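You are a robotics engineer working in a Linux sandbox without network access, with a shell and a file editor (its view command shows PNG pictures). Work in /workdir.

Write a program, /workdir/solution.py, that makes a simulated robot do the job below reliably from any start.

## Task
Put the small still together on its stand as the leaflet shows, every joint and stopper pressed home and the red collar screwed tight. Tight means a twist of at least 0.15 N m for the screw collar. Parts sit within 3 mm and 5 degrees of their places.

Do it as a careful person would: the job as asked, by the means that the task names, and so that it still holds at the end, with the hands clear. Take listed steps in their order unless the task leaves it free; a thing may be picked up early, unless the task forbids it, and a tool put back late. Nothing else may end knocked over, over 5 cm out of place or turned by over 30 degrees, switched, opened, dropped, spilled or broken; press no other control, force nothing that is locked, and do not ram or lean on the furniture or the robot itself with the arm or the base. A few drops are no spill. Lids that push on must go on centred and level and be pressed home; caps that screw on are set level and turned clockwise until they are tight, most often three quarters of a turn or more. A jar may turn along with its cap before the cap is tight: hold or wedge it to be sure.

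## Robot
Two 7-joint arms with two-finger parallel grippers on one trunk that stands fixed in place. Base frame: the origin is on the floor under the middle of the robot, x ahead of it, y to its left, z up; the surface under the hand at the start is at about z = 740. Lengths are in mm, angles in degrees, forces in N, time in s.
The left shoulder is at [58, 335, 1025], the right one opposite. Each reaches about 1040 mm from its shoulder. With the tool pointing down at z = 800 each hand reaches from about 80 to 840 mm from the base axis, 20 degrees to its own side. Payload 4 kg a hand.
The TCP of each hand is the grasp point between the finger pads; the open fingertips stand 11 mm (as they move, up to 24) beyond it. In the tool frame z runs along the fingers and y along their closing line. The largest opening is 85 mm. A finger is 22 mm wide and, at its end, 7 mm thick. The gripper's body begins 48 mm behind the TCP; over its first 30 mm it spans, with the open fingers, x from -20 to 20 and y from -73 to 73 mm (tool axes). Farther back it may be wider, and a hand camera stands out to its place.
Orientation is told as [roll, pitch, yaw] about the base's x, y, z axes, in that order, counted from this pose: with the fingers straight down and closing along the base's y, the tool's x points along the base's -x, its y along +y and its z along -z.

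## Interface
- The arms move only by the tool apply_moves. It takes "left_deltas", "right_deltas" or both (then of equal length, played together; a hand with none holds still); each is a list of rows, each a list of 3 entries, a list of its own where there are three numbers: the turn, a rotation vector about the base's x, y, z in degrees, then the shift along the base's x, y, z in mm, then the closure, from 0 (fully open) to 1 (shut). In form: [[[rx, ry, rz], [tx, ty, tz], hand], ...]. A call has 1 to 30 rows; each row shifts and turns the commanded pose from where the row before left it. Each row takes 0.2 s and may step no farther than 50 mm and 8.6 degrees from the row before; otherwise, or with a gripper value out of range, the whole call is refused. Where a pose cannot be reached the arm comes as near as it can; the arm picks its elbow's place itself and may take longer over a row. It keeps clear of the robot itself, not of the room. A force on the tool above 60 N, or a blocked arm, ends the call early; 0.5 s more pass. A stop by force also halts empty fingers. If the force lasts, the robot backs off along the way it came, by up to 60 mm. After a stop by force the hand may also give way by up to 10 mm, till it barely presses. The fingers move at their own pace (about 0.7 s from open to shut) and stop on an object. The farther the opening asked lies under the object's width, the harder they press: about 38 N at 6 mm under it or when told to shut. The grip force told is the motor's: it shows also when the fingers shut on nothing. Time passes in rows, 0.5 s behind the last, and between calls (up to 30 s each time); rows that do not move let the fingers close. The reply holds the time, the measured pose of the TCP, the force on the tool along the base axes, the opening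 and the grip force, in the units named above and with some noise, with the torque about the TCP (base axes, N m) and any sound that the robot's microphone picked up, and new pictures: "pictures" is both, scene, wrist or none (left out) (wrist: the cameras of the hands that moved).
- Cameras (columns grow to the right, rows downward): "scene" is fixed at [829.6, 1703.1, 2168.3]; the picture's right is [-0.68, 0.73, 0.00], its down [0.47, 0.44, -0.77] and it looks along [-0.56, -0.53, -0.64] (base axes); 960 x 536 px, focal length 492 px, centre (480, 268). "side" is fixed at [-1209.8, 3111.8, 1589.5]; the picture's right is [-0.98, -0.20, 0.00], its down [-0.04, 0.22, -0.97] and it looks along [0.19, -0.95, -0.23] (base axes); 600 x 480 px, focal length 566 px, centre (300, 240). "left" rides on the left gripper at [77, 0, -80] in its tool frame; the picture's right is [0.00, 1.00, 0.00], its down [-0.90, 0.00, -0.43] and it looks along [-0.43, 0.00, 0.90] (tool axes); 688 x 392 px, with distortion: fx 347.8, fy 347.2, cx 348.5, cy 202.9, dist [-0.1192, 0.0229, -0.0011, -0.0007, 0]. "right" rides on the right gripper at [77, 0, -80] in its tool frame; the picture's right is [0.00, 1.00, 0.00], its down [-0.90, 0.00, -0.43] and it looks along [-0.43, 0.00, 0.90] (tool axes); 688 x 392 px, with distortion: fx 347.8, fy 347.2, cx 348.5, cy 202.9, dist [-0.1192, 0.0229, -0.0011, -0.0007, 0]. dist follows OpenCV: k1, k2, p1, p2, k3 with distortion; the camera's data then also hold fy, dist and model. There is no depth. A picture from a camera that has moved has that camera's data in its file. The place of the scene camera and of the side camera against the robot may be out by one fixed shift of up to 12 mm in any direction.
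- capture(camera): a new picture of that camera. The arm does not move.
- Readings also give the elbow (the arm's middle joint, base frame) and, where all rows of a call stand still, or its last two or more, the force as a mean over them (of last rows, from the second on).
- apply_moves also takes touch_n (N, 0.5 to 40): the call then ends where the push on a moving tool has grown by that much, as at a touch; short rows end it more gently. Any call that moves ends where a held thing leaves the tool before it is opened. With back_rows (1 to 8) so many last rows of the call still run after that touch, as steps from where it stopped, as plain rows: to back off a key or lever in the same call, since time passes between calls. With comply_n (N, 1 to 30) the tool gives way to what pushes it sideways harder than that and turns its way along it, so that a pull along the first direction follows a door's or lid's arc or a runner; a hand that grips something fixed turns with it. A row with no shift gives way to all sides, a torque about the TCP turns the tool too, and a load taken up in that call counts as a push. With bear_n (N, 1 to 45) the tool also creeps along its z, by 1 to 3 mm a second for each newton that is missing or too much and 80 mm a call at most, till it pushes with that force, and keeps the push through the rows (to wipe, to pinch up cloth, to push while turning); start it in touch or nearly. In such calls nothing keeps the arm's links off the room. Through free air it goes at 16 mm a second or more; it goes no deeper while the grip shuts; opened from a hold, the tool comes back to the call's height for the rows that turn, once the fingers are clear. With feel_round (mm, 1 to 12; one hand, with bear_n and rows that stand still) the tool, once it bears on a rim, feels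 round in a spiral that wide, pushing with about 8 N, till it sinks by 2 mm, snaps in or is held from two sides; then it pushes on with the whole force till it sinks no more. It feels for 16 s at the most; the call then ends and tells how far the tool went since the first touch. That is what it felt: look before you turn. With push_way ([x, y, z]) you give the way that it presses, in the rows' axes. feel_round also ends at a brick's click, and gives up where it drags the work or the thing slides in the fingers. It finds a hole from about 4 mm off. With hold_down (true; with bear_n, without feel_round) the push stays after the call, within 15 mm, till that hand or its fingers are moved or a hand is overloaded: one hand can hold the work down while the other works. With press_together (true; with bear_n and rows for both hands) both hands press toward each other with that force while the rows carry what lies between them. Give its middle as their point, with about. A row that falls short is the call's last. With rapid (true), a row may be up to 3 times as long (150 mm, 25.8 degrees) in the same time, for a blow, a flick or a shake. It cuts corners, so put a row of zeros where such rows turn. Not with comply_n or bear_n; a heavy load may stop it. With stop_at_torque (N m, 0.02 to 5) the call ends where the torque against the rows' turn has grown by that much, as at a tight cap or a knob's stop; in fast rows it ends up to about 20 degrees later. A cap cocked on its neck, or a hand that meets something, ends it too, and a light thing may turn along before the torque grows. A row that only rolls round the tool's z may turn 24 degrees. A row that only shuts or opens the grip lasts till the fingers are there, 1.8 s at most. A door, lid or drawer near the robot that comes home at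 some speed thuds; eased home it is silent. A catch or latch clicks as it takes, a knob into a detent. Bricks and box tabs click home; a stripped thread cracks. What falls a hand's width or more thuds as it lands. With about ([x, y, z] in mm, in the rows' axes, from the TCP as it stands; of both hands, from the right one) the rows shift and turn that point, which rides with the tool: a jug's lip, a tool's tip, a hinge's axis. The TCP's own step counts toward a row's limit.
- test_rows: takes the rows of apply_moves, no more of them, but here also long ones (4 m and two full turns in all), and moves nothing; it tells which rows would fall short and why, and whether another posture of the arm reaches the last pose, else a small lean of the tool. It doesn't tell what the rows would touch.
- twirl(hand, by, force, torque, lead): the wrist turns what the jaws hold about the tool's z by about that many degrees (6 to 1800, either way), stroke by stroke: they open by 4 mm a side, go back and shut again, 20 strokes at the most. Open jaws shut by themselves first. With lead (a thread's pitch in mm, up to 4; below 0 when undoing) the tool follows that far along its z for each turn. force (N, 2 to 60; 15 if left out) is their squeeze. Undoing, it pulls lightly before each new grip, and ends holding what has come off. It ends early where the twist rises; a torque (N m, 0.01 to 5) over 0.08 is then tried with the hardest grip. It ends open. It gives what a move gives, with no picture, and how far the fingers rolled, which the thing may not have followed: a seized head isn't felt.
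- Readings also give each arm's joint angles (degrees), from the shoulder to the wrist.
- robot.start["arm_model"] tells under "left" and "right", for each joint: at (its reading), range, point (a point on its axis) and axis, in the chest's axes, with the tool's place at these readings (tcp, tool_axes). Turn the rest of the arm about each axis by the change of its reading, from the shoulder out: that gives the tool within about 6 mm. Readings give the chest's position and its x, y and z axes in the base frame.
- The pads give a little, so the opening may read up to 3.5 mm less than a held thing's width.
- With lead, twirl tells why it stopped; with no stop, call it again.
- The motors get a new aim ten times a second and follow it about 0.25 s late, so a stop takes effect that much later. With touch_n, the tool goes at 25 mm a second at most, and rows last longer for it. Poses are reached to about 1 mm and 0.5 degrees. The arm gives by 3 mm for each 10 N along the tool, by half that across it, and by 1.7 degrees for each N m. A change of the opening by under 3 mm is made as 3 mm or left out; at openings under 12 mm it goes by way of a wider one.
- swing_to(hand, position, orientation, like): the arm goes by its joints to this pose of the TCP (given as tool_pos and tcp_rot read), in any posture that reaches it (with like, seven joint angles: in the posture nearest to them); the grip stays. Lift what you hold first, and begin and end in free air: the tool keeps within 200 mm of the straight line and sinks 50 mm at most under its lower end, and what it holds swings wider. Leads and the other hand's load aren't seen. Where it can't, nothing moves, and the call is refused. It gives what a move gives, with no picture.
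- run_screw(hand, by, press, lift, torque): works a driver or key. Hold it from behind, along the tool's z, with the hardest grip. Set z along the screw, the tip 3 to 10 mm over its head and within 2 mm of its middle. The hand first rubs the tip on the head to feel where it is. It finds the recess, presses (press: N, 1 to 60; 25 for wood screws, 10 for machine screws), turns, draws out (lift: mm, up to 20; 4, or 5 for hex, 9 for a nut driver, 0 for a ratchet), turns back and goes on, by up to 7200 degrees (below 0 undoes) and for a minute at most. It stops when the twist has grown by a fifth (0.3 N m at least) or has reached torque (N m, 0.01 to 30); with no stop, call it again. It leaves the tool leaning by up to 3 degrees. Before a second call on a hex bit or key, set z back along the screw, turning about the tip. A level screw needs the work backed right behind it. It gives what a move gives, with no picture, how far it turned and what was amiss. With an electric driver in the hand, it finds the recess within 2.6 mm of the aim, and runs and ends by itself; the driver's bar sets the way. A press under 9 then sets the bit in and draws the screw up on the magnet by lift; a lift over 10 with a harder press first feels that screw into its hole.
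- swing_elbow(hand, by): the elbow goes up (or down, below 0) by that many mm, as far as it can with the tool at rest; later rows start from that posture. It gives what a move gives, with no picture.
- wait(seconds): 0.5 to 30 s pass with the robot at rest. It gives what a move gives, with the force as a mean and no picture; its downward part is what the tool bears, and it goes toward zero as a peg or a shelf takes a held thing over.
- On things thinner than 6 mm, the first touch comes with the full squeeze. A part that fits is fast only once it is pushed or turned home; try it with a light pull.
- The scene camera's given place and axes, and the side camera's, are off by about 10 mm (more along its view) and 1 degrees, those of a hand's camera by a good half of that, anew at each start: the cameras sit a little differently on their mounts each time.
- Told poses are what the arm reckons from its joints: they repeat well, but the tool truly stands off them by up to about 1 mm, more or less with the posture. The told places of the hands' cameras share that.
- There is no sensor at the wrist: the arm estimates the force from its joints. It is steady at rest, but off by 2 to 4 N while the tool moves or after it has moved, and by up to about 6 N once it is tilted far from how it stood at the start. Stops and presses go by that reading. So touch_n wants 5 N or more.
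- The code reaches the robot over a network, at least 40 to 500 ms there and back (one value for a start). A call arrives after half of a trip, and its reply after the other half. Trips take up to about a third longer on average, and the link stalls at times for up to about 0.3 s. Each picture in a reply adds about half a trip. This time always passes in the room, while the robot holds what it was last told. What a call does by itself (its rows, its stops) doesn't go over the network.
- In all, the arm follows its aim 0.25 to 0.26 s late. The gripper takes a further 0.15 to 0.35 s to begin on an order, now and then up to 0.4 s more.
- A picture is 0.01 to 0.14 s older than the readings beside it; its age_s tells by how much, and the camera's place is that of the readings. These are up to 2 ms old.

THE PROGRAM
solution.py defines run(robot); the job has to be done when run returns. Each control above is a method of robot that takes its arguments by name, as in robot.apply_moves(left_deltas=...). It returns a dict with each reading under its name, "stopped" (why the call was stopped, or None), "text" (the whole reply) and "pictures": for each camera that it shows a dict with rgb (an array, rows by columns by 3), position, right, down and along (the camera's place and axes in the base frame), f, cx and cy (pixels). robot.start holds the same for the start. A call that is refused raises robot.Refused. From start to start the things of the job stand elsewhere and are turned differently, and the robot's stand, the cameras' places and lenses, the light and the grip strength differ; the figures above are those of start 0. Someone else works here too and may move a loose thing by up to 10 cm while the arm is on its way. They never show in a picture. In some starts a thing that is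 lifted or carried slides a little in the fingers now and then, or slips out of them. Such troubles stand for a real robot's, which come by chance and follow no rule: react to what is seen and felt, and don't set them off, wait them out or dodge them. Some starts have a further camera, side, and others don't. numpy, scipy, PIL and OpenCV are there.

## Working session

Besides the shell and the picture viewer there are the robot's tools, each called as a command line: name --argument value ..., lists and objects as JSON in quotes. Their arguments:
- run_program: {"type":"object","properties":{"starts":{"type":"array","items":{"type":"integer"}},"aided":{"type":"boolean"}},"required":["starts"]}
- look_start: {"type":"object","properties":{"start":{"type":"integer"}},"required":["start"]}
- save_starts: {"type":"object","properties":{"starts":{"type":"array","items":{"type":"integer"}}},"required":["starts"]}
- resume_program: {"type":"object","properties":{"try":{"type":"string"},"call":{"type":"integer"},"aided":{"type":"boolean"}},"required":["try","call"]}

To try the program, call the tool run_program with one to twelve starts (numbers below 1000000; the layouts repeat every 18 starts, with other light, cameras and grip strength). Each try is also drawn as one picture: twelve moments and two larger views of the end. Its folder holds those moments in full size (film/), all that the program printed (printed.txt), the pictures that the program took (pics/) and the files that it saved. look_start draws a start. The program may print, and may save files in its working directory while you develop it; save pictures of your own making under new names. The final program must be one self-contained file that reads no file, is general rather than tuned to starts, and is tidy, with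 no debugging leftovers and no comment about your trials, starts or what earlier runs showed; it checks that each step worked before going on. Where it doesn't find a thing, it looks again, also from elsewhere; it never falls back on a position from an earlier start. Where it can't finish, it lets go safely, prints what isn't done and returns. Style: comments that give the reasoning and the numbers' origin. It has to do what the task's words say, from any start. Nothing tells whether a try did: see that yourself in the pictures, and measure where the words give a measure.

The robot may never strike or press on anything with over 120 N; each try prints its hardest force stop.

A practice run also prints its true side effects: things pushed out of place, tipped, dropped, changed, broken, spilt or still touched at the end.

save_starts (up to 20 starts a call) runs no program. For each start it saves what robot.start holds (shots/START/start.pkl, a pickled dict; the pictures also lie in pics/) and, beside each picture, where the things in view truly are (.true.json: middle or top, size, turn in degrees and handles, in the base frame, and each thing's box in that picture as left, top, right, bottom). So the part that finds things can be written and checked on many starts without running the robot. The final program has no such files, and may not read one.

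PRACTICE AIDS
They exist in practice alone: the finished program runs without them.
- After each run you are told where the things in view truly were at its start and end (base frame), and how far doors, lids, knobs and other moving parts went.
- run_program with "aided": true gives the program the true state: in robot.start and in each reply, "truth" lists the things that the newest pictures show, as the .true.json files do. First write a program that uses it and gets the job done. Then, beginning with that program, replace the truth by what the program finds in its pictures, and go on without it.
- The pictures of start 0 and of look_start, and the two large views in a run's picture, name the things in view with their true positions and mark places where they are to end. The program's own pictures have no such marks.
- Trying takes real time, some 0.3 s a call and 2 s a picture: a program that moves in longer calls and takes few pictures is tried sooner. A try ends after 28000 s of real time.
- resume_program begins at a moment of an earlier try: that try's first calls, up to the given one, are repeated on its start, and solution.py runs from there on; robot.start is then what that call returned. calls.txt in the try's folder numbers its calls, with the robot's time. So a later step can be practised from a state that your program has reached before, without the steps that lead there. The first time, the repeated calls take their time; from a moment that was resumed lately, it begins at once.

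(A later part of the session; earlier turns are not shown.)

```bash
cd /workdir && cat src/h_bench.py
```

```text
# ---------------------------------------------------------------- knowing what is where

AT_REST = doubt(3, 10, 10, 1.5)  # a part that rests as it usually does
ASKEW = doubt(10, 10, 10, 6)  # one that leans on something or lies on top of it
UNMOVED = doubt(0.5, 1, 0.5, 0.5)
MAST = Solids.box((-160, -110, 0), (60, 110, 1700))


def room_round(stand):
    """The bench with the walls ahead and on the right and the next table on the left. The stand is bolted
    to the bench's middle; these distances from it are measured."""
    boxes = [((-800, -612, -700), (447, 602, 0)), ((-900, -900, -700), (700, -612, 1500)),
             ((447, -900, -700), (700, 900, 1500)), ((-900, 602, -700), (700, 1200, 60))]
    return Solids.union([*(Solids.box(stand + low, stand + high) for low, high in boxes), MAST])


def at_rest(name, T, table):
    """The usual rest that T is near to, at T's place and heading; or T itself if there is none."""
    middle = PARTS[name].middle
    for rest in usual_rests(name, table):
        if name not in BRANCHED:
            # A round part is rolled about its axis till the same side is up.
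            rest = rest @ spin(heading(rest[2, :3]) - heading(T[2, :3]))
        off = angle_between(rest[2, :3], T[2, :3])
        if off < 4.5 and abs((carry(T, [middle]) - carry(rest, [middle]))[0, 2]) < 2.5:
            R = turn(off * unit(np.cross(T[:3, :3] @ rest[2, :3], Z))) @ T[:3, :3]
            return pose(R, np.append(carry(T, [middle])[0, :2], carry(rest, [middle])[0, 2]) - R @ middle)
    return T


class Bench:
    """The two arms and what they know of the things before them."""

    def __init__(self, robot):
        self.arms = [Arm(robot, side) for side in SIDES]
        self.arms[0].other, self.arms[1].other = self.arms[::-1]
        self.places, self.fitted = {}, []
        # Till the stand is found, all that the parts, the leaflet or the wall might take up is avoided.
        self.room = Solids.union([Solids.box((200, -700, 0), (1100, 700, TABLE + 160)), MAST,
                                  Solids.box((880, -330, 0), (1100, 330, TABLE + 270)),
                                  Solids.box((-300, -900, 0), (1100, -490, 2000))])

    @property
    def table(self):
        return self.places["stand"][2, 3]

    def loose(self):
        """The parts that are known to lie about."""
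        return [name for name in PARTS if name in self.places and name not in self.fitted]

    def missing(self):
        return PARTS.keys() - self.places.keys()

    def things(self, *without):
        return Solids.union(SHAPES[name].solids.at(T) for name, T in self.places.items() if name not in without)

    def world(self, arm, *without):
        """All that this arm has to keep clear of."""
        return Solids.union([self.room, self.things(*without), arm.other.solids(), arm.other.claim])

    def screens(self, *without):
        """What may hide a thing's edges; a little smaller than it is, so that what rests on it shows."""
        things = Solids.union(SHAPES[name].opaque.at(T) for name, T in self.places.items() if name not in without)
        return Solids(things.T, things.half - 1.5, things.round)

    def view(self, arm):
        view, other = arm.view(), arm.other
        view.other_arm = other.solids(other.holds)
        return view

    def go(self, arm, way, make_room=True):
        """Brings an arm to the first of these poses, in a posture from which it can go through them all,
        and has the other arm make room for that."""
        way, other = np.reshape(way, (-1, 4, 4)), arm.other
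        q, cost = arm.reach(way[None], Solids.union([self.room, self.things()]))
        if not np.isfinite(cost[0]):
            raise NoWay(f"the {arm.side} arm can't reach its place")
        arm.claim = arm.sweep(q[0], way[[0, len(way) // 2, -1]])
        if make_room:
            other.claim = Solids()
            if other.room(other.q, arm.claim) < 40:
                self.park(other)
        try:
            arm.travel(q[0], way[0], self.world(arm))
        except NoWay:
            if not make_room:
                raise
            self.park(other)
            arm.travel(q[0], way[0], self.world(arm))

    def park(self, arm):
        """Takes an arm out of the way, high up on its own side."""
        spots = np.array([(340, 370, 1100), (200, 440, 1130), (520, 430, 1200), (120, 470, 1300)]) * (1, arm.sign, 1)
        T = pose(turn(np.outer(np.arange(0, 360, 45.0), Z))[:, None] @ turn([[0, 0, 0], [0, -30, 0], [0, -20, 0], [0, -70, 0]]) @ TOOL_DOWN, spots)
        T, world = T.reshape(-1, 4, 4), Solids.union([self.room, self.things(), arm.other.solids()])
        q, cost = arm.reach(T[:, None], world)
        cost += np.abs(q - arm.q).max(1) / 40 + np.arange(len(T)) % 4 / 2 + (40 - arm.room(q, world)) / 2
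        cost += (40 - arm.room(q, arm.other.claim)) / 2
        if np.abs(q[np.argmin(cost)] - arm.q).max() > 10:
            arm.travel(q[np.argmin(cost)], T[np.argmin(cost)], world)

    def overlook(self, spots):
        """Pictures straight down on these spots from 410 mm, or from higher up where the still is in the way."""
        views = []
        for arm in self.arms:
            self.park(arm.other)
            for x, y in (spot for spot in spots if (spot[1] > 0) == (arm.sign > 0)):
                high = [pose(frame(-Z, -Y), (x, y, TABLE + up)) @ inverse(arm.eye.mount) for up in (410, 480, 550)]
                for T in (T for T in high if room_for(arm.balls(), T, self.world(arm)) > 15):
                    with contextlib.suppress(NoWay):
                        self.go(arm, T)
                        views.append(self.view(arm))
                        break
        return views

    def survey(self):
        """Pictures of the whole bench; each spot shows in two or more."""
        return self.overlook([(x, side * y) for side in (1, -1)
                              for x, y in ((380, 130), (610, 130), (820, 150), (820, 370), (610, 370), (380, 370))])

    def volume(self, views, low=None, high=None):
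        """Sorts the views' pixels by colour, leaving out those of the fixtures that have it themselves."""
        stand = self.places["stand"][:3, 3]
        for view in views:
            view.classify(Solids.box(stand + (-320, -603, -40), stand + (440, 600, -2)),
                          Solids.union([STAND.solids.at(self.places["stand"]), Solids.box(stand + (215, -215, 0), stand + (420, 215, 260))]))
            for name in FIXTURES.keys() & self.places.keys():
                own = {"stand": ("white", "black"), "leaflet": COLOURS}.get(name, ("brown",))
                view.unknown[view.cover(FIXTURES[name].solids.at(self.places[name]))] |= sum(1 << COLOURS.index(c) for c in own)
        return Volume(views, stand[:2] - (320, 605) if low is None else low, stand[:2] + (445, 605) if high is None else high)

    def get_to_know(self):
        """Finds out how the cameras sit and where the fixtures and the parts are."""
        fingers = []
        for arm in self.arms:
            self.park(arm)
            for gap in (OPEN, 50, 17, OPEN):
                arm.set_gap(gap)
                fingers.append(arm.view())
            rough_mount(fingers[-1])
        calibrate(fingers, [])
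        views = self.survey()
        for view in views:
            view.classify(Solids.box((330, -480, TABLE - 40), (980, 500, TABLE - 2)), Solids.box((760, -310, TABLE), (1100, 330, TABLE + 260)))
        volume = Volume(views, (300, -400), (760, 400))
        for name, shape in FIXTURES.items():
            found = search(shape, volume, [pose(p=(0, 0, TABLE + 4.5 * (name == "leaflet")))], doubt(0.02, 5, 10, 3),
                           None, np.arange(-20, 21, 2.0))
            if not found:
                raise Trouble(f"the {name} wasn't found")
            self.places[name] = found[0][1]
            volume = self.volume(views)
        self.places = dict(zip(FIXTURES, calibrate(fingers + views, [(FIXTURES[name], self.places[name]) for name in FIXTURES])))
        self.room = room_round(self.places["stand"][:3, 3])
        self.take_stock(views)

    def fits(self, name, views):
        """How well a part shows at its place, from 0 to 1. One that is there reaches 0.6 to 0.9."""
        return self.measure(name, self.places[name], views, UNMOVED)[1] if name in self.places else 0.0

    def take_stock(self, views):
        """Goes through pictures of the whole bench for the parts that are missing or have moved."""
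        for name in self.loose():
            if self.fits(name, views) < 0.45:
                del self.places[name]
        sought, volume = [name for name in PARTS if name in self.missing()], self.volume(views)
        self.find(sought, volume, usual_rests, AT_REST)
        for name in sorted(sought, key=lambda name: -self.fits(name, views)):
            if self.fits(name, views) < 0.35:
                self.find_askew(name, volume)
            if 0 < self.fits(name, views) < 0.6:
                self.inspect(name)

    def find(self, names, volume, rests, sure):
        """Looks for these parts anew, wherever no other thing is known to be."""
        for name in names:
            self.places.pop(name, None)
        candidates = [(score, name, T) for name in names
                      for score, T in search(PARTS[name], volume, rests(name, self.table), sure, self.screens()) if score > 0.15]
        for name, (score, T) in share_out(candidates, self.things("wide rack", "long rack")).items():
            self.places[name] = at_rest(name, T, self.table)

    def find_askew(self, name, volume):
        """Tries all odd rests of a part, and takes one that fits clearly better than the place it has."""
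        T, score = self.places.get(name), self.fits(name, volume.views)
        self.find([name], volume, odd_rests, ASKEW)
        if T is not None and self.fits(name, volume.views) < score + 0.05:
            self.places[name] = T

    def inspect(self, name):
        """Looks closely for a part within 100 mm of where it was last seen."""
        middle = carry(self.places[name], [PARTS[name].middle])[0]
        arm = self.arms[int(middle[1] < 0)]
        self.park(arm.other)
        views = self.look(arm, middle + 100 * level(np.arange(0, 360, 90.0)), 3, name, lowest=50)
        volume = self.volume(views, middle[:2] - 190, middle[:2] + 190)
        self.find([name], volume, usual_rests, AT_REST)
        if self.fits(name, views) < 0.55:
            self.find_askew(name, volume)
        if self.fits(name, views) < 0.35:
            self.places.pop(name, None)

    def look(self, arm, points, count, *about, lowest=25):
        """Close pictures of these points on the things named in about, from well different sides."""
        points, views = np.asarray(points, float), []
        middle = (points.min(0) + points.max(0)) / 2
        size = np.linalg.norm(points - middle, axis=1).max()
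        bearing, rise, far, roll = (a.ravel() for a in np.meshgrid(
            np.arange(0, 360, 15.0), (lowest, lowest + 15, lowest + 30), max(175, 2.3 * size) * np.array([1, 1.25, 1.55]), (0, 90, 180, 270.0)))
        out = np.cos(np.radians(rise))[:, None] * level(bearing) + np.sin(np.radians(rise))[:, None] * Z
        cameras = pose(frame(-out, np.cross(Z, out)), middle + far[:, None] * out) @ spin(roll)
        tools, world, arm.claim = cameras @ inverse(arm.eye.mount), self.world(arm), Solids()
        # Rays go to a ring round each point; white behind a point makes frosted glass hard to see.
        ends = (points[:, None] + 9 * level(np.arange(0, 360, 60.0))).reshape(-1, 3)
        eyes = cameras[:, None, :3, 3]
        hidden = Solids.union([self.things(*about), arm.other.solids(*about)]).cross(ends + 12 * unit(eyes - ends), eyes).mean(1)
        white = Solids.union(FIXTURES[name].solids.at(self.places[name]) for name in ("stand", "leaflet"))
        cost = 8 * hidden + 3 * white.cross(ends, ends + 900 * unit(ends - eyes)).mean(1) + far / 60 + (rise - lowest) / 40
        # The hand stays off the table as far as it can, since a loose part may have been moved.
        room, height = room_for(arm.balls(), tools, world, 45), room_for(arm.balls(), tools, self.room, 100)
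        cost += np.where(room > 22, arm.strain(tools) + (45 - room) / 20 + (100 - height) / 30, np.inf)
        while len(views) < count and np.isfinite(cost.min()):
            near = np.linalg.norm(tools[:, :3, 3] - arm.T[:3, 3], axis=1) / 500
            best = np.argsort(cost + near)[:min(12, np.isfinite(cost).sum())]
            q, strain = arm.reach(tools[best, None], world)
            cost[best] += np.maximum(0, strain - arm.strain(tools[best]))
            k = np.argmin((cost + near)[best] + np.abs(q - arm.q).max(1) / 150)
            if cost[best[k]] < cost.min() + 1.5:
                with contextlib.suppress(NoWay):
                    arm.travel(q[k], tools[best[k]], Solids.union([self.room, self.things(), arm.other.solids()]))
                    views.append(self.view(arm))
                    # The next line of sight should cross this one at 60 to 120 degrees.
                    cost += np.maximum(0, np.abs(out @ out[best[k]]) - 0.5) * 14
                cost[best[k]] = np.inf
        return views

    def measure(self, name, T, views, sure, tries=np.eye(4)[None]):
        """The pose near T that fits the views best and how well it does, from 0 to 1. tries are other
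        poses to start from, in the thing's own frame."""
        return best_fit(SHAPES[name], T, views, sure, self.screens(name), tries)
```

```bash
cd /workdir && sed -n 1,300p src/i_job.py
```

```text
# ---------------------------------------------------------------- handling a part

STANDING = ("heating block", "cork mat", "flask", "cooling block", "receiver", "sleeve", "bridge", "stopper", "plug", "bush", "collar")
TOUCH = 6.0  # N; the force is reckoned from the joints, so a lighter touch can't be told


def upright(T):
    """The pose with the same origin and heading whose z is straight up."""
    return pose(frame(Z, T[:3, 0]), T[:3, 3])


class Handler(Bench):
    """Takes parts up, carries them and puts them down on the table."""

    def __init__(self, robot):
        super().__init__(robot)
        self.shunned = []  # tool poses from which a try has failed
        self.inspected = None  # the part that a close look has just found

    def planner(self, name, things=None, arms=None):
        return Planner(name, arms or self.arms, self.room, things or self.things(name), self.shunned)

    def free_spots(self, name):
        """Two places on either side where a part and a hand have most room, within easy reach."""
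        grid = np.array([(x, y, self.table + 10) for x in range(340, 661, 20) for y in range(-480, 481, 20)])
        stand = self.places["stand"][:3, 3]
        room = np.minimum(self.things(name).distance(grid), np.minimum(grid[:, 0] - stand[0] + 320, grid[:, 1] - stand[1] + 560))
        worth, spots = np.minimum(room, 150) - np.hypot(grid[:, 0] - 460, np.abs(grid[:, 1]) - 260) / 8, []
        for side in (1, -1, 1, -1):
            spots.append(grid[np.argmax(np.where(side * grid[:, 1] > 0, worth, -np.inf))] * (1, 1, 0))
            worth[np.linalg.norm(grid[:, :2] - spots[-1][:2], axis=1) < 120] = -1e3
        return np.array(spots)

    def table_places(self, name, T, count=1):
        """Sets of poses in which a part that is now at T can be left on the table, each with their costs:
        standing, and in so many of the ways of lying that are nearest to T."""
        rests, sets = usual_rests(name, self.table), []
        lying = sorted((rest for rest in rests[1:] if rest[2, 2] < 0.5), key=lambda rest: -rest[2, :3] @ T[2, :3])
        standing = [rests[name == "bridge"]] if name in STANDING else []
        for rest in standing + lying[:count]:
            turned = spin(np.arange(0, 360, 30.0)) @ shifted(rest, -carry(rest, [PARTS[name].middle])[0] * (1, 1, 0))
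            places = shifted(turned[:, None], self.free_spots(name)).reshape(-1, 4, 4)
            room = room_for(part_balls(name), places, self.things(name))
            if (room > 15).any():
                sets.append((places[room > 15], 0.5 * (rest[2, 2] > 0.5 and bool(lying)) + (40 - room[room > 15]) / 25))
        return sets

    def pick(self, name, move):
        """Takes the part, after making sure that it is still there, and lifts it."""
        arm, grasp, views = move.arm, move.grasp, []
        self.shunned.append(self.places[name] @ grasp.T)
        arm.set_gap(grasp.opening)
        self.go(arm, pick_way(self.places[name] @ grasp.T))
        start = arm.T
        try:
            for back in (14, 0):
                views.append(self.view(arm))
                T, score = self.measure(name, self.places[name], views, doubt(1, 4, 3, 1))
                say("  seen", score, carry(T, [PARTS[name].middle]) - carry(self.places[name], [PARTS[name].middle]), off(name, T))
                # Glass seen along its axis shows little; then the close look's place is kept.
                if score > 0.35:
                    self.places[name] = at_rest(name, T, self.table)
                elif score < 0.08 or back and self.inspected != name:
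                    raise Trouble(f"the {name} isn't where it was")
                # A tilted arm may feel a touch where there is none, so only the third one counts.
                T = self.places[name] @ grasp.T @ pose(p=-back * Z)
                if all(arm.move(T, step=5 if back else 2, touch=10) for _ in range(3)):
                    raise Trouble(f"the hand met something on its way to the {name}")
            arm.set_gap(max(0, grasp.width - SQUEEZE[name]))
            say("  grip", arm.gap, grasp.width, arm.force)
            if not -min(6, SQUEEZE[name] - 0.7) < arm.gap - grasp.width < 3:
                raise Trouble(f"the fingers didn't get hold of the {name}")
        except Trouble:
            arm.set_gap(grasp.opening)
            arm.move(start, step=8)
            self.inspect(name)
            self.inspected = name
            raise
        # The fingers push the part to the middle between them.
        grip = inverse(arm.T) @ self.places.pop(name)
        arm.holds, arm.grip, self.inspected = name, shifted(grip, -(grip @ grasp.T)[1, 3] * Y), None
        self.shunned.pop()
        arm.move(shifted(arm.T, BACK * Z), step=8)

    def in_hand(self, arm, own, views):
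        """Measures how the part sits in the fingers, which it may have slid through, and tells whether it
        was seen. The hand's own view helps to tell what has happened; the other hand's give the place."""
        name, grasp, T = arm.holds, inverse(arm.grip), arm.T @ arm.grip
        axes, roll = block_diag(arm.T[:3, :3], arm.T[:3, :3]), np.append(T[:3, 2], NONE) * np.radians(4) * (name in BRANCHED)

        def sure(*spread):
            spread = axes @ np.diag(np.append(np.radians(spread[:3]), spread[3:]) ** 2) @ axes.T
            return np.linalg.inv(spread + np.outer(roll, roll))
        rolls = spin(np.array([0, 5, -5.0] if name in ("adaptor", "condenser") else [0.0]))
        found, score = self.measure(name, T, [own, *views], sure(0.25, 0.4, 0.25, 2, 2, 2), rolls)
        # Between flat pads a part can turn about their closing line and slide along them, and little else.
        slides = [NONE, 7 * X, -7 * X, 7 * Z, -7 * Z] if score < 0.45 else [NONE]
        tries = np.array([grasp @ pose(turn(angle * Y), slide) @ arm.grip for angle in (0, 6, -6, 14, -14) for slide in slides])
        slid, slid_score = self.measure(name, T, [own, *views], sure(1, 5, 1, 4, 2, 4), (tries[:, None] @ rolls).reshape(-1, 4, 4))
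        say("  held", score, twist(found, T, NONE) * np.repeat([57.3, 1], 3), slid_score, twist(slid, T, NONE) * np.repeat([57.3, 1], 3))
        found, score = self.measure(name, slid if slid_score > score + 0.06 else found, views or [own], sure(0.25, 0.4, 0.25, 2, 2, 2))
        say("  ->", score, off(name, found))
        if score > 0.25:
            arm.grip = inverse(arm.T) @ found
        return score > 0.25

    def bring(self, arm, goals, rise, first=None):
        """Carries the held part to rise above first, or else above the best of the goals that the hand
        can get to as it now holds it. Gives the pose taken."""
        held = Grasps(inverse(arm.grip)[None], np.array([arm.gap]), np.array([arm.gap + 6]), np.zeros(1))
        costs = self.planner(arm.holds, arms=[arm]).costs(held, goals)[0, 0]
        others = [goals[k] for k in np.argsort(costs)[:6] if np.isfinite(costs[k])]
        for goal in others if first is None else [first, *others]:
            with contextlib.suppress(NoWay):
                self.go(arm, place_way(goal @ held.T[0], rise))
                return goal
        raise NoWay(f"the {arm.holds} can't be brought to its place")

    def lower(self, arm, T, lowest=-3.0, step=1.0):
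        """Goes down till it touches or is lowest above T; gives how far above T it then is."""
        arm.move(shifted(T, lowest * Z), step, TOUCH)
        say("  low", arm.T[2, 3] - T[2, 3], arm.force)
        return arm.T[2, 3] - T[2, 3]

    def let_go(self, arm, opening):
        self.places[arm.holds], arm.holds = arm.T @ arm.grip, None
        arm.set_gap(opening)
        arm.back_off(self.world(arm))

    def put_down(self, arm, move=None):
        """Leaves the held part on the table, at the move's goal if there is one."""
        name, sets = arm.holds, self.table_places(arm.holds, arm.T @ arm.grip, 4)
        try:
            goal = self.bring(arm, np.concatenate([np.zeros((0, 4, 4)), *(places for places, _ in sets)]), HOVER + 10, move and move.goal)
        except NoWay:
            # Then it is set down as it hangs under the hand, and may topple.
            down = pose(turn(np.outer(np.arange(0, 360, 45.0), Z))[:, None] @ TOOL_DOWN, self.free_spots(name))
            reach = (arm.balls()[:, 2] + arm.balls()[:, 3]).max()
            goal = self.bring(arm, shifted(down.reshape(-1, 4, 4), (self.table + reach + 2) * Z) @ arm.grip, HOVER + 10)
        self.in_hand(arm, self.view(arm), self.look(arm.other, carry(arm.T @ arm.grip, PARTS[name].marks), 2, name))
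        T = goal @ inverse(arm.grip)
        arm.settle(shifted(T, 15 * Z))
        self.lower(arm, T)
        self.let_go(arm, move.grasp.opening if move else arm.gap + 10)
        self.places[name] = goal

    def way_aside(self, name, things=None):
        """The cheapest Move that takes a part to a free place on the table, or None."""
        planner, best = self.planner(name, things), None
        for places, cost in self.table_places(name, self.places[name]):
            best = planner.move(self.places[name], places, HOVER, cost, best.cost if best else 16.0) or best
        return best

    def set_aside(self, names):
        """Moves the first of these parts that can be moved, and tells whether there was one."""
        for name in names:
            if move := self.way_aside(name):
                say("aside", name, move.arm.side, move.cost, move.goal[:3, 3])
                self.pick(name, move)
                self.put_down(move.arm, move)
                return True
        return False

    def near(self, name, poses, within):
        """The other loose parts that come so near to this one at any of the poses, the nearest first."""
        room = {other: room_for(part_balls(name), poses, PARTS[other].solids.at(self.places[other]), 200).min()
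                for other in self.loose() if other != name}
        return sorted((other for other in room if room[other] < within), key=room.get)


# ---------------------------------------------------------------- building the still

IN_STILL = doubt(0.2, 1, 2, 1.5)  # a part that stands in the still, as the other hand's camera sees it
TOWER = ("receiver", "adaptor", "condenser", "drying tube")  # joined to each other, but loose in their block
ASIDES = np.array([NONE, *(1.3 * level(np.arange(0, 360, 90.0)))])  # a cone finds its socket from 1.5 mm off
TIGHT = 0.3  # N m; twice what the task asks, since the torque is only reckoned from the joints
PITCH = 2.4  # the collar sinks by 7.5 mm in a little over three turns


class Job(Handler):
    """Fits the parts in the leaflet's order. A part is fitted once it has been let go of in its place, and
    home once that has been heard, felt or seen."""

    def __init__(self, robot):
        super().__init__(robot)
        self.unfound, self.home, self.placer = set(), set(), self.arms[0]  # placer: the arm last at the still

    def seat(self, step):
        """The part's pose in the finished still."""
        base = self.places["stand"] if step.base == "stand" else self.seat(next(s for s in STEPS if s.name == step.base))
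        return pose(turn((step.yaw or 0) * Z), carry(base, [step.seat])[0])

    def goals(self, step):
        """The poses in which the fingers may let go of the part, and their costs. The adaptor may go in any
        way round, since the receiver can be turned with it afterwards."""
        angles = np.arange(0, 360 if step.yaw is None or step.name == "adaptor" else 1, 15.0)
        return shifted(self.seat(step), step.short * Z) @ spin(angles), (step.name == "adaptor") * np.sqrt(np.abs(wrap(angles)) / 45)

    def cornered(self):
        """The loose parts near the stand that a hand could hardly get at once the still has grown."""
        places, names = dict(self.places), []
        for step in STEPS:
            if step.name in self.loose():
                things = Solids.union(SHAPES[name].solids.at(T) for name, T in places.items() if name != step.name)
                off_stand = carry(inverse(places["stand"]) @ places[step.name], PARTS[step.name].marks)
                if np.abs(off_stand[:, 1]).min() < 240 and off_stand[:, 0].max() > -150:
                    later, now = self.way_aside(step.name, things), self.way_aside(step.name)
                    say("  cornered?", step.name, now and now.cost, later and later.cost)
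                    if now and (not later or later.cost > max(6, now.cost + 2.5)):
                        names.append(step.name)
            places[step.name] = self.seat(step)
        return names

    def plan(self, step):
        """The next Move for this step, or None, and whether it brings the part to its seat. Where no one
        grasp serves well at both ends, the part stops over on the table."""
        name, rise = step.name, step.depth - step.short + HOVER
        planner, T, (goals, dislike) = self.planner(name), self.places[name], self.goals(step)
        best = direct = planner.move(T, goals, rise, dislike)
        if not direct or direct.cost > 6:
            for places, cost in self.table_places(name, T):
                best = planner.by_way_of(T, places, cost + 2.5, goals, rise, best.cost if best else 25.0) or best
        return best, best is direct

    def pieces(self, names, T):
        """The rods of these parts, in the frame T."""
        return [replace(r, **dict(zip("ab", carry(inverse(T) @ self.places[name], [r.a, r.b])))) for name in names for r in PARTS[name].rods]

    def tower_foot(self):
        """The frame of the cold tower: the middle of its foot, with x toward the side arm."""
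        return pose(self.places["adaptor"][:3, :3], self.places["receiver"][:3, 3])

    def move_tower(self, foot):
        change = foot @ inverse(self.tower_foot())
        self.places.update({name: change @ self.places[name] for name in TOWER if name in self.fitted})

    def sight_tower(self, views):
        """Measures how the cold tower is turned and how it leans; its block leaves it 5 degrees for that."""
        names, foot = [name for name in TOWER if name in self.fitted], self.tower_foot()
        tries = pose(turn(list(itertools.product((0, 2, -2), (0, 2, -2, 4), (0, 6, -6)))))
        found, score = best_fit(Shape(self.pieces(names, foot)), foot, views, doubt(1.5, 4, 2, 1.5), self.screens(*names), tries)
        if score > 0.3:
            self.move_tower(found)
        say("  tower", score, heading(found[:3, 0]), angle_between(found[:3, 2], Z), off(names[-1], self.places[names[-1]]))
        return score > 0.3

    def mouth(self, base, point, views):
        """Where the views show this point of the base, or None. All joined pieces right under it count,
        since the mouth itself may be clear glass."""
        shape, T, names = SHAPES[base], self.places[base], [base]
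        if base not in PLAY:
            T, point, names = T @ pose(p=point), NONE, [name for name in self.fitted if name not in PLAY]
            shape = Shape([r for r in self.pieces(names, T) if np.abs([r.a[:2], r.b[:2]]).max() < 5 and r.b[2] > -80])
        found, score = best_fit(shape, T, views, doubt(0.02, 0.2, 2, 1) if base == "stand" else IN_STILL, self.screens(*names), pose(p=3 * ASIDES))
        say("  mouth", score, (carry(found, [point]) - carry(T, [point]))[0])
        return carry(found, [point])[0] if score > 0.3 else None

    def line_up(self, arm, step, goal):
        """Has the other hand's camera look at the held part and the mouths under it from two sides, so that
        its own errors are the same for both. Gives the tool's pose with the part on its seat, and the base's mouth."""
        name, views, own = step.name, [], self.view(arm)
        mouths, anchor = [(step.base, step.seat + step.depth * Z)], step.depth * Z
        if name == "bridge":
            mouths, anchor = [*mouths, ("column", PARTS["column"].marks[-1])], anchor + HOT_TIP
        for lowest in (25, 15):
            points = [carry(self.places[base], [point])[0] - 15 * Z for base, point in mouths]
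            views += self.look(arm.other, [*points, *carry(arm.T @ arm.grip, PARTS[name].marks)], 2, name, step.base, lowest=lowest)
            if name == "bridge":
                self.sight_tower(views)
            found = [self.mouth(base, point, views) for base, point in mouths]
            if self.in_hand(arm, own, views) and all(point is not None for point in found):
                R = (goal if name in BRANCHED else upright(arm.T @ arm.grip))[:3, :3]
                return pose(R, found[-1] - R @ anchor) @ inverse(arm.grip), found[0]
        raise Trouble(f"the {name} and its seat can't be made out")

    def hook(self, arm, seated, mouth):
        """The drying tube makes the cold tower lean. So the bridge is tipped by 6 degrees, which lets its cold
        cone go 8 mm into that tower while the hot one stays 4.5 mm over the column, and draws the tower
        upright. Gives the tool's pose for that, or None if the cone didn't go in."""
        bridge = seated @ arm.grip
        R = turn(-6 * bridge[:3, 1]) @ bridge[:3, :3]
        for aside in ASIDES:
            T = pose(R, mouth + aside - 8 * Z) @ inverse(arm.grip)
            arm.settle(shifted(T, 12 * Z))
            if self.lower(arm, T, 0) < 4:
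                return pose(R, carry(bridge, [HOT_TIP])[0] + (21 + 4.5) * Z - R @ HOT_TIP) @ inverse(arm.grip)
            arm.move(shifted(T, 12 * Z), step=2)
        return None

    def enter(self, arm, step, seated, start):
        """Lowers the held part from start and presses it home, if it is a joint. Tells whether it is in;
        where it has landed on the rim, it goes back."""
        snaps = arm.snaps
        arm.settle(start)
        left = self.lower(arm, seated, 12) if step.name == "bridge" else 0
        if left < 15:
            left = self.lower(arm, seated, step.short - 3, 1 if step.depth < 50 else 2)
            if step.press and left < step.depth - 2.5 and arm.snaps == snaps:
```

```bash
cd /workdir && sed -n 300,560p src/i_job.py
```

```text
            if step.press and left < step.depth - 2.5 and arm.snaps == snaps:
                arm.press(step.press, left + 3)
                left = arm.T[2, 3] - seated[2, 3]
        if arm.snaps > snaps:
            self.home.add(step.name)
        elif left > step.depth * (0.5 if step.press or step.depth < 12 else 0.75):
            arm.move(start, step=2)
            return False
        return True

    def insert(self, arm, step, move):
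        """Puts the held part on its seat. Where it lands on the rim instead, it tries the spots round about
        and then looks again."""
        name, rise = step.name, step.depth - step.short + HOVER
        goal = self.bring(arm, self.goals(step)[0], rise, move.goal)
        for _ in range(3):
            seated, mouth = self.line_up(arm, step, goal)
            hover = shifted(seated, (step.depth + HOVER) * Z)
            try:
                arm.settle(shifted(seated, np.clip(arm.T[2, 3] - seated[2, 3], step.depth + 4, step.depth + HOVER) * Z))
                start = self.hook(arm, seated, mouth) if name == "bridge" else shifted(seated, (step.depth + 4) * Z)
                if start is not None and any(self.enter(arm, step, shifted(seated, aside), shifted(start, aside)) for aside in ASIDES):
                    break
            except Trouble:
                arm.move(shifted(arm.T, max(0, hover[2, 3] - arm.T[2, 3]) * Z), step=5)
                raise
            arm.move(shifted(arm.T, (hover[2, 3] - arm.T[2, 3]) * Z), step=5)
        else:
            self.shunned.append(seated)
            raise Trouble(f"the {name} doesn't go onto its seat")
        self.fitted.append(name)
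        self.let_go(arm, move.grasp.opening)
        self.places[name] = pose(upright(self.places[name])[:3, :3], self.seat(step)[:3, 3])
        if name == "bridge":
            self.move_tower(upright(self.tower_foot()))
        self.placer = arm

    def over(self, point, gap, opening, tilts, angle=0.0, shun_right=0.0):
        """Brings a hand over that point of the still, with room to turn by angle about it. Gives its arm,
        and the tool's pose with the middle between the fingertips at the point."""
        R = (turn(np.outer(np.arange(0, 360, 15.0), Z))[:, None] @ turn(np.outer(tilts, Y)) @ TOOL_DOWN).reshape(-1, 3, 3)
        T, arms = pose(R, point - fingertip(gap) * R[:, :, 2]), self.arms
        turns = pose(p=point) @ spin(np.linspace(0, angle, 1 + int(np.ceil(abs(angle) / 15)))) @ pose(p=-point)
        # The top of the still is near the end of an upright hand's reach; there the way down has to be short.
        T, rise = np.tile(T, (2, 1, 1)), np.repeat([28, 10], len(T))
        ways = np.concatenate([shifted(T[:, None], np.multiply.outer(np.outer(rise, (1, 0.4)), Z)), turns @ T[:, None]], 1)
        # What the hand holds turns with it, so on that way only the column can be in its way.
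        room = np.minimum(room_for(hand_balls(opening), ways[:, :3], self.things(), 20).min(1) + 3,
                          room_for(hand_balls(opening), ways[:, 2:], PARTS["column"].solids.at(self.places["column"]), 20).min(1))
        cost = np.where(room > 1, (20 - room) / 8 + 20 * tilt_cost(T[:, 2, 2]) + 2 * (rise < 28), np.inf)
        found = [arm.reach(ways, Solids.union([self.room, self.things()])) for arm in arms]
        costs = np.array([cost + strain + np.abs(q - arm.q).max(1) / 100 + shun_right * (arm.sign < 0) for arm, (q, strain) in zip(arms, found)])
        a, k = np.unravel_index(np.argmin(costs), costs.shape)
        say("  over", arms[a].side, costs[a, k], angle_between(T[k, :3, 2], -Z), room[k])
        if not np.isfinite(costs[a, k]):
            raise NoWay("no hand can get over that part of the still")
        arms[a].set_gap(opening)
        self.go(arms[a], ways[k])
        return arms[a], T[k]

    def face_tower(self):
        """Turns the cold tower by its top socket toward where the side arm points away from the hot one.
        Tells whether it was seen to stand so already."""
        names, foot = [name for name in TOWER if name in self.fitted], self.tower_foot()
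        top = PARTS[names[:3][-1]].rods[2].b
        points = np.concatenate([carry(self.places[name], PARTS[name].marks) for name in names[1:]])
        if not self.sight_tower(self.look(self.placer.other, points, 2, *names)):
            raise Trouble("the cold tower can't be made out")
        angle = wrap(-90 - heading(self.tower_foot()[:3, 0]))
        if abs(angle) < 2.5:
            return True
        leaning = carry(self.places[names[:3][-1]], [top])[0]
        point = np.append(foot[:2, 3], leaning[2] - 14)
        opening = 38 + 2 * np.linalg.norm(leaning[:2] - point[:2])
        arm, T = self.over(point, 24.6, opening, (0,), angle)
        arm.settle(T)
        arm.set_gap(10)
        for share in (0.5, 1):
            arm.move(T @ spin(-share * angle), step=9)
        self.move_tower(self.tower_foot() @ spin(angle))
        arm.set_gap(opening)
        arm.back_off(self.world(arm))
        self.placer = arm
        return False

    def locate(self, step):
        """Looks for a fitted part on its seat or on the way down to it, and gives how far above it it is.
        Where it is not, it counts as loose again."""
        name, T = step.name, self.places[step.name]
        tries, views = pose(p=np.outer(np.arange(0, min(step.depth, 30) + 1, 5.0), Z)), [self.view(self.placer)]
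        for least in (0.45, 0.3):
            found, score = self.measure(name, T, views, doubt(1.5, 3, 2, 2), tries)
            say("  after", score, found[:3, 3] - T[:3, 3], angle_between(found[:3, 2], Z), off(name, found))
            if score > least:
                return found
            if least > 0.4:
                views = self.look(self.placer.other, carry(T, PARTS[name].marks), 3, name, step.base)
        self.fitted.remove(name)
        self.inspect(name)
        raise Trouble(f"the {name} didn't stay in its place")

    def press_on(self, step, T, force, x=0.0):
        """Presses with the fingertips on the top of the leg at x of the part at T. Gives how far above its seat
        they then felt it to be."""
        top = max((r for r in PARTS[step.name].rods if r.a[0] == r.b[0] == x), key=lambda r: r.b[2])
        gap, point = max(0, 2 * top.rb - 13), carry(T, [top.b])[0]  # the 7 mm thick fingers cover the rim on either side
        arm, tool = self.over(point, gap, gap, (0, 8, -8, 16, -16))
        tool = shifted(tool, (carry(self.places[step.name], [top.b])[0, 2] - point[2] + min(top.rb, 11) * abs(tool[2, 0])) * Z)
        arm.settle(shifted(tool, (point[2] - carry(self.places[step.name], [top.b])[0, 2] + 10) * Z))
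        arm.press(force, self.lower(arm, tool) + 4)
        left, self.placer = arm.T[2, 3] - tool[2, 3], arm
        say("  pressed on", left)
        arm.back_off(self.world(arm))
        return left

    def hold_still(self, arm, point):
        """Has this hand hold the hot tower, out of the way of the other one as it turns about that point.
        The bridge gives a lever; the column is held by friction alone."""
        # The turning fingers sweep 60 mm round the point, and the camera 105 mm.
        swept = [Solids.cylinder(point + up * Z, point + 400 * Z, radius) for up, radius in ((-8, 60), (85, 105))]
        arm.other.claim = Solids.union(swept)
        for name in ("bridge", "column"):
            T, things = self.places[name], Solids.union([self.things(name), arm.other.solids(), *swept])
            if move := self.planner(name, things, [arm]).move(T, T[None], 0):
                break
        else:
            raise NoWay("the still can't be held")
        tool = T @ move.grasp.T
        say("  holder", name, move.cost, angle_between(tool[:3, 2], -Z), move.grasp.T[:3, 3], move.grasp.width)
        arm.set_gap(move.grasp.opening)
        self.go(arm, pick_way(tool)[:5], make_room=False)
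        if all(arm.move(tool, step=3, touch=10) for _ in range(3)):
            raise Trouble(f"the hand met something on its way to the {name}")
        arm.set_gap(max(0, move.grasp.width - 15))
        say("  grip", arm.gap, arm.force)
        if abs(arm.gap - move.grasp.width) > 4:
            raise Trouble(f"the fingers didn't get hold of the {name}")

    def tighten(self, T):
        """One hand screws the collar at T down, while the other keeps the still from turning along, which would
        tip the cold tower over. Tells whether the collar took the torque twice."""
        point, stops = carry(T, [(0, 0, 4)])[0], 0
        # The bridge is free to be held only from the right.
        arm, tool = self.over(point, 26, 46, (0,), shun_right=10)
        try:
            self.hold_still(arm.other, point)
            seen, score = self.measure("collar", T, [self.view(arm)], doubt(0.3, 1, 2, 0.3))
            say("  collar", score, seen[:3, 3] - T[:3, 3], off("collar", seen))
            x, y, top = tool[:3, 3] + (seen - T)[:3, 3] * (score > 0.3) * (1, 1, 0)
            for _ in range(8):
                # Each call leaves the tool a little askew.
                arm.settle(pose(frame(-Z, arm.T[:3, 0]), (x, y, np.clip(arm.T[2, 3], top - 7.5, top))))
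                reply = arm.call("twirl", hand=arm.side, by=450, force=25, torque=TIGHT, lead=PITCH)
                arm.closure = 1 - arm.gap / OPEN
                say("  twirl", arm.T[:3, 3] - (x, y, top), reply["fingers rolled"], reply["strokes"], reply["stopped"], arm.other.force)
                stops = stops + 1 if "twist" in (reply["stopped"] or "") else 0
                if stops > 1 and abs(reply["fingers rolled"]) < 45:
                    return True
            return False
        finally:
            for hand in (arm, arm.other):
                hand.set_gap(min(hand.gap + 10, OPEN))
                hand.back_off(self.world(hand))

    def secure(self, step):
        """Does the next thing that a fitted part needs, and tells whether it is all done."""
        name, snaps = step.name, self.placer.snaps
        if name not in self.home:
            T = self.locate(step)
            left = T[2, 3] - self.places[name][2, 3]
            if name == "collar":
                # A collar that has jammed takes the torque as well, so its height is felt.
                home = self.tighten(T) and self.press_on(step, self.places[name], 0) < 3.5
            elif step.press:
                self.press_on(step, T, 36, SPAN * (name == "bridge"))
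                home = self.placer.snaps > snaps
            else:
                # The bush is too small to see whether it is cocked, so it is always pressed level.
                home = left < 4 and name != "bush" or self.press_on(step, T, 15) < 2.5
            if not home:
                raise Trouble(f"the {name} isn't home")
            self.home.add(name)
        return name not in ("adaptor", "drying tube") or self.face_tower()

    def advance(self, step):
        """Does the next thing that brings this step's part nearer to its seat."""
        name = step.name
        for arm in self.arms:
            if arm.holds:
                self.put_down(arm)
        if name in self.missing() or self.missing() - self.unfound:
            self.take_stock(self.survey())
            self.unfound = self.missing()
            if name in self.unfound:
                raise Trouble(f"the {name} wasn't found")
        lifted = shifted(self.places[name], np.outer(np.arange(6, BACK, 4), Z))
        falling = shifted(self.seat(step), np.outer(np.arange(0, step.depth + HOVER, 5), Z))
        if self.set_aside(self.near(name, falling, 6) + self.near(name, lifted, -1)):
            return
        move, final = self.plan(step)
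        if not move:
            if not self.set_aside(self.near(name, np.array([self.places[name], self.seat(step)]), 90)):
                raise Trouble(f"no way was found to take the {name}")
            return
        say(name, move.arm.side, final, move.cost, move.goal[:3, 3], heading(move.goal[:3, 0]), "tilts", angle_between((self.places[name] @ move.grasp.T)[:3, 2], -Z), angle_between((move.goal @ move.grasp.T)[:3, 2], -Z))
        self.pick(name, move)
        if final:
            self.insert(move.arm, step, move)
        else:
            self.put_down(move.arm, move)

    def do(self, step):
        troubles = []
        for _ in range(12):
            try:
                if step.name not in self.fitted:
                    self.advance(step)
                elif self.secure(step):
                    return
            except Trouble as trouble:
                say("!!", trouble)
                troubles.append(trouble)
                if len(troubles) > 4:
                    break
        raise troubles[-1] if troubles else Trouble(f"the {step.name} couldn't be fitted")

    def prepare(self):
        self.get_to_know()
        for name in self.cornered():
            try:
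                self.set_aside([name])
            except Trouble as trouble:
                say("!!", trouble)
                break

    def stand_back(self):
        """Puts down what a hand still holds and takes both hands away from the work."""
        for arm in self.arms:
            for _ in range(3):
                with contextlib.suppress(Trouble):
                    if arm.holds:
                        self.put_down(arm)
                    self.park(arm)
                    break


def run(robot):
    job = Job(robot)
    try:
        job.prepare()
        for step in STEPS:
            job.do(step)
        print("The still is built.")
    except Trouble as trouble:
        print(f"Stopped, since {trouble}. Not done: {', '.join(step.name for step in STEPS if step.name not in job.home)}.")
    finally:
        job.stand_back()
```

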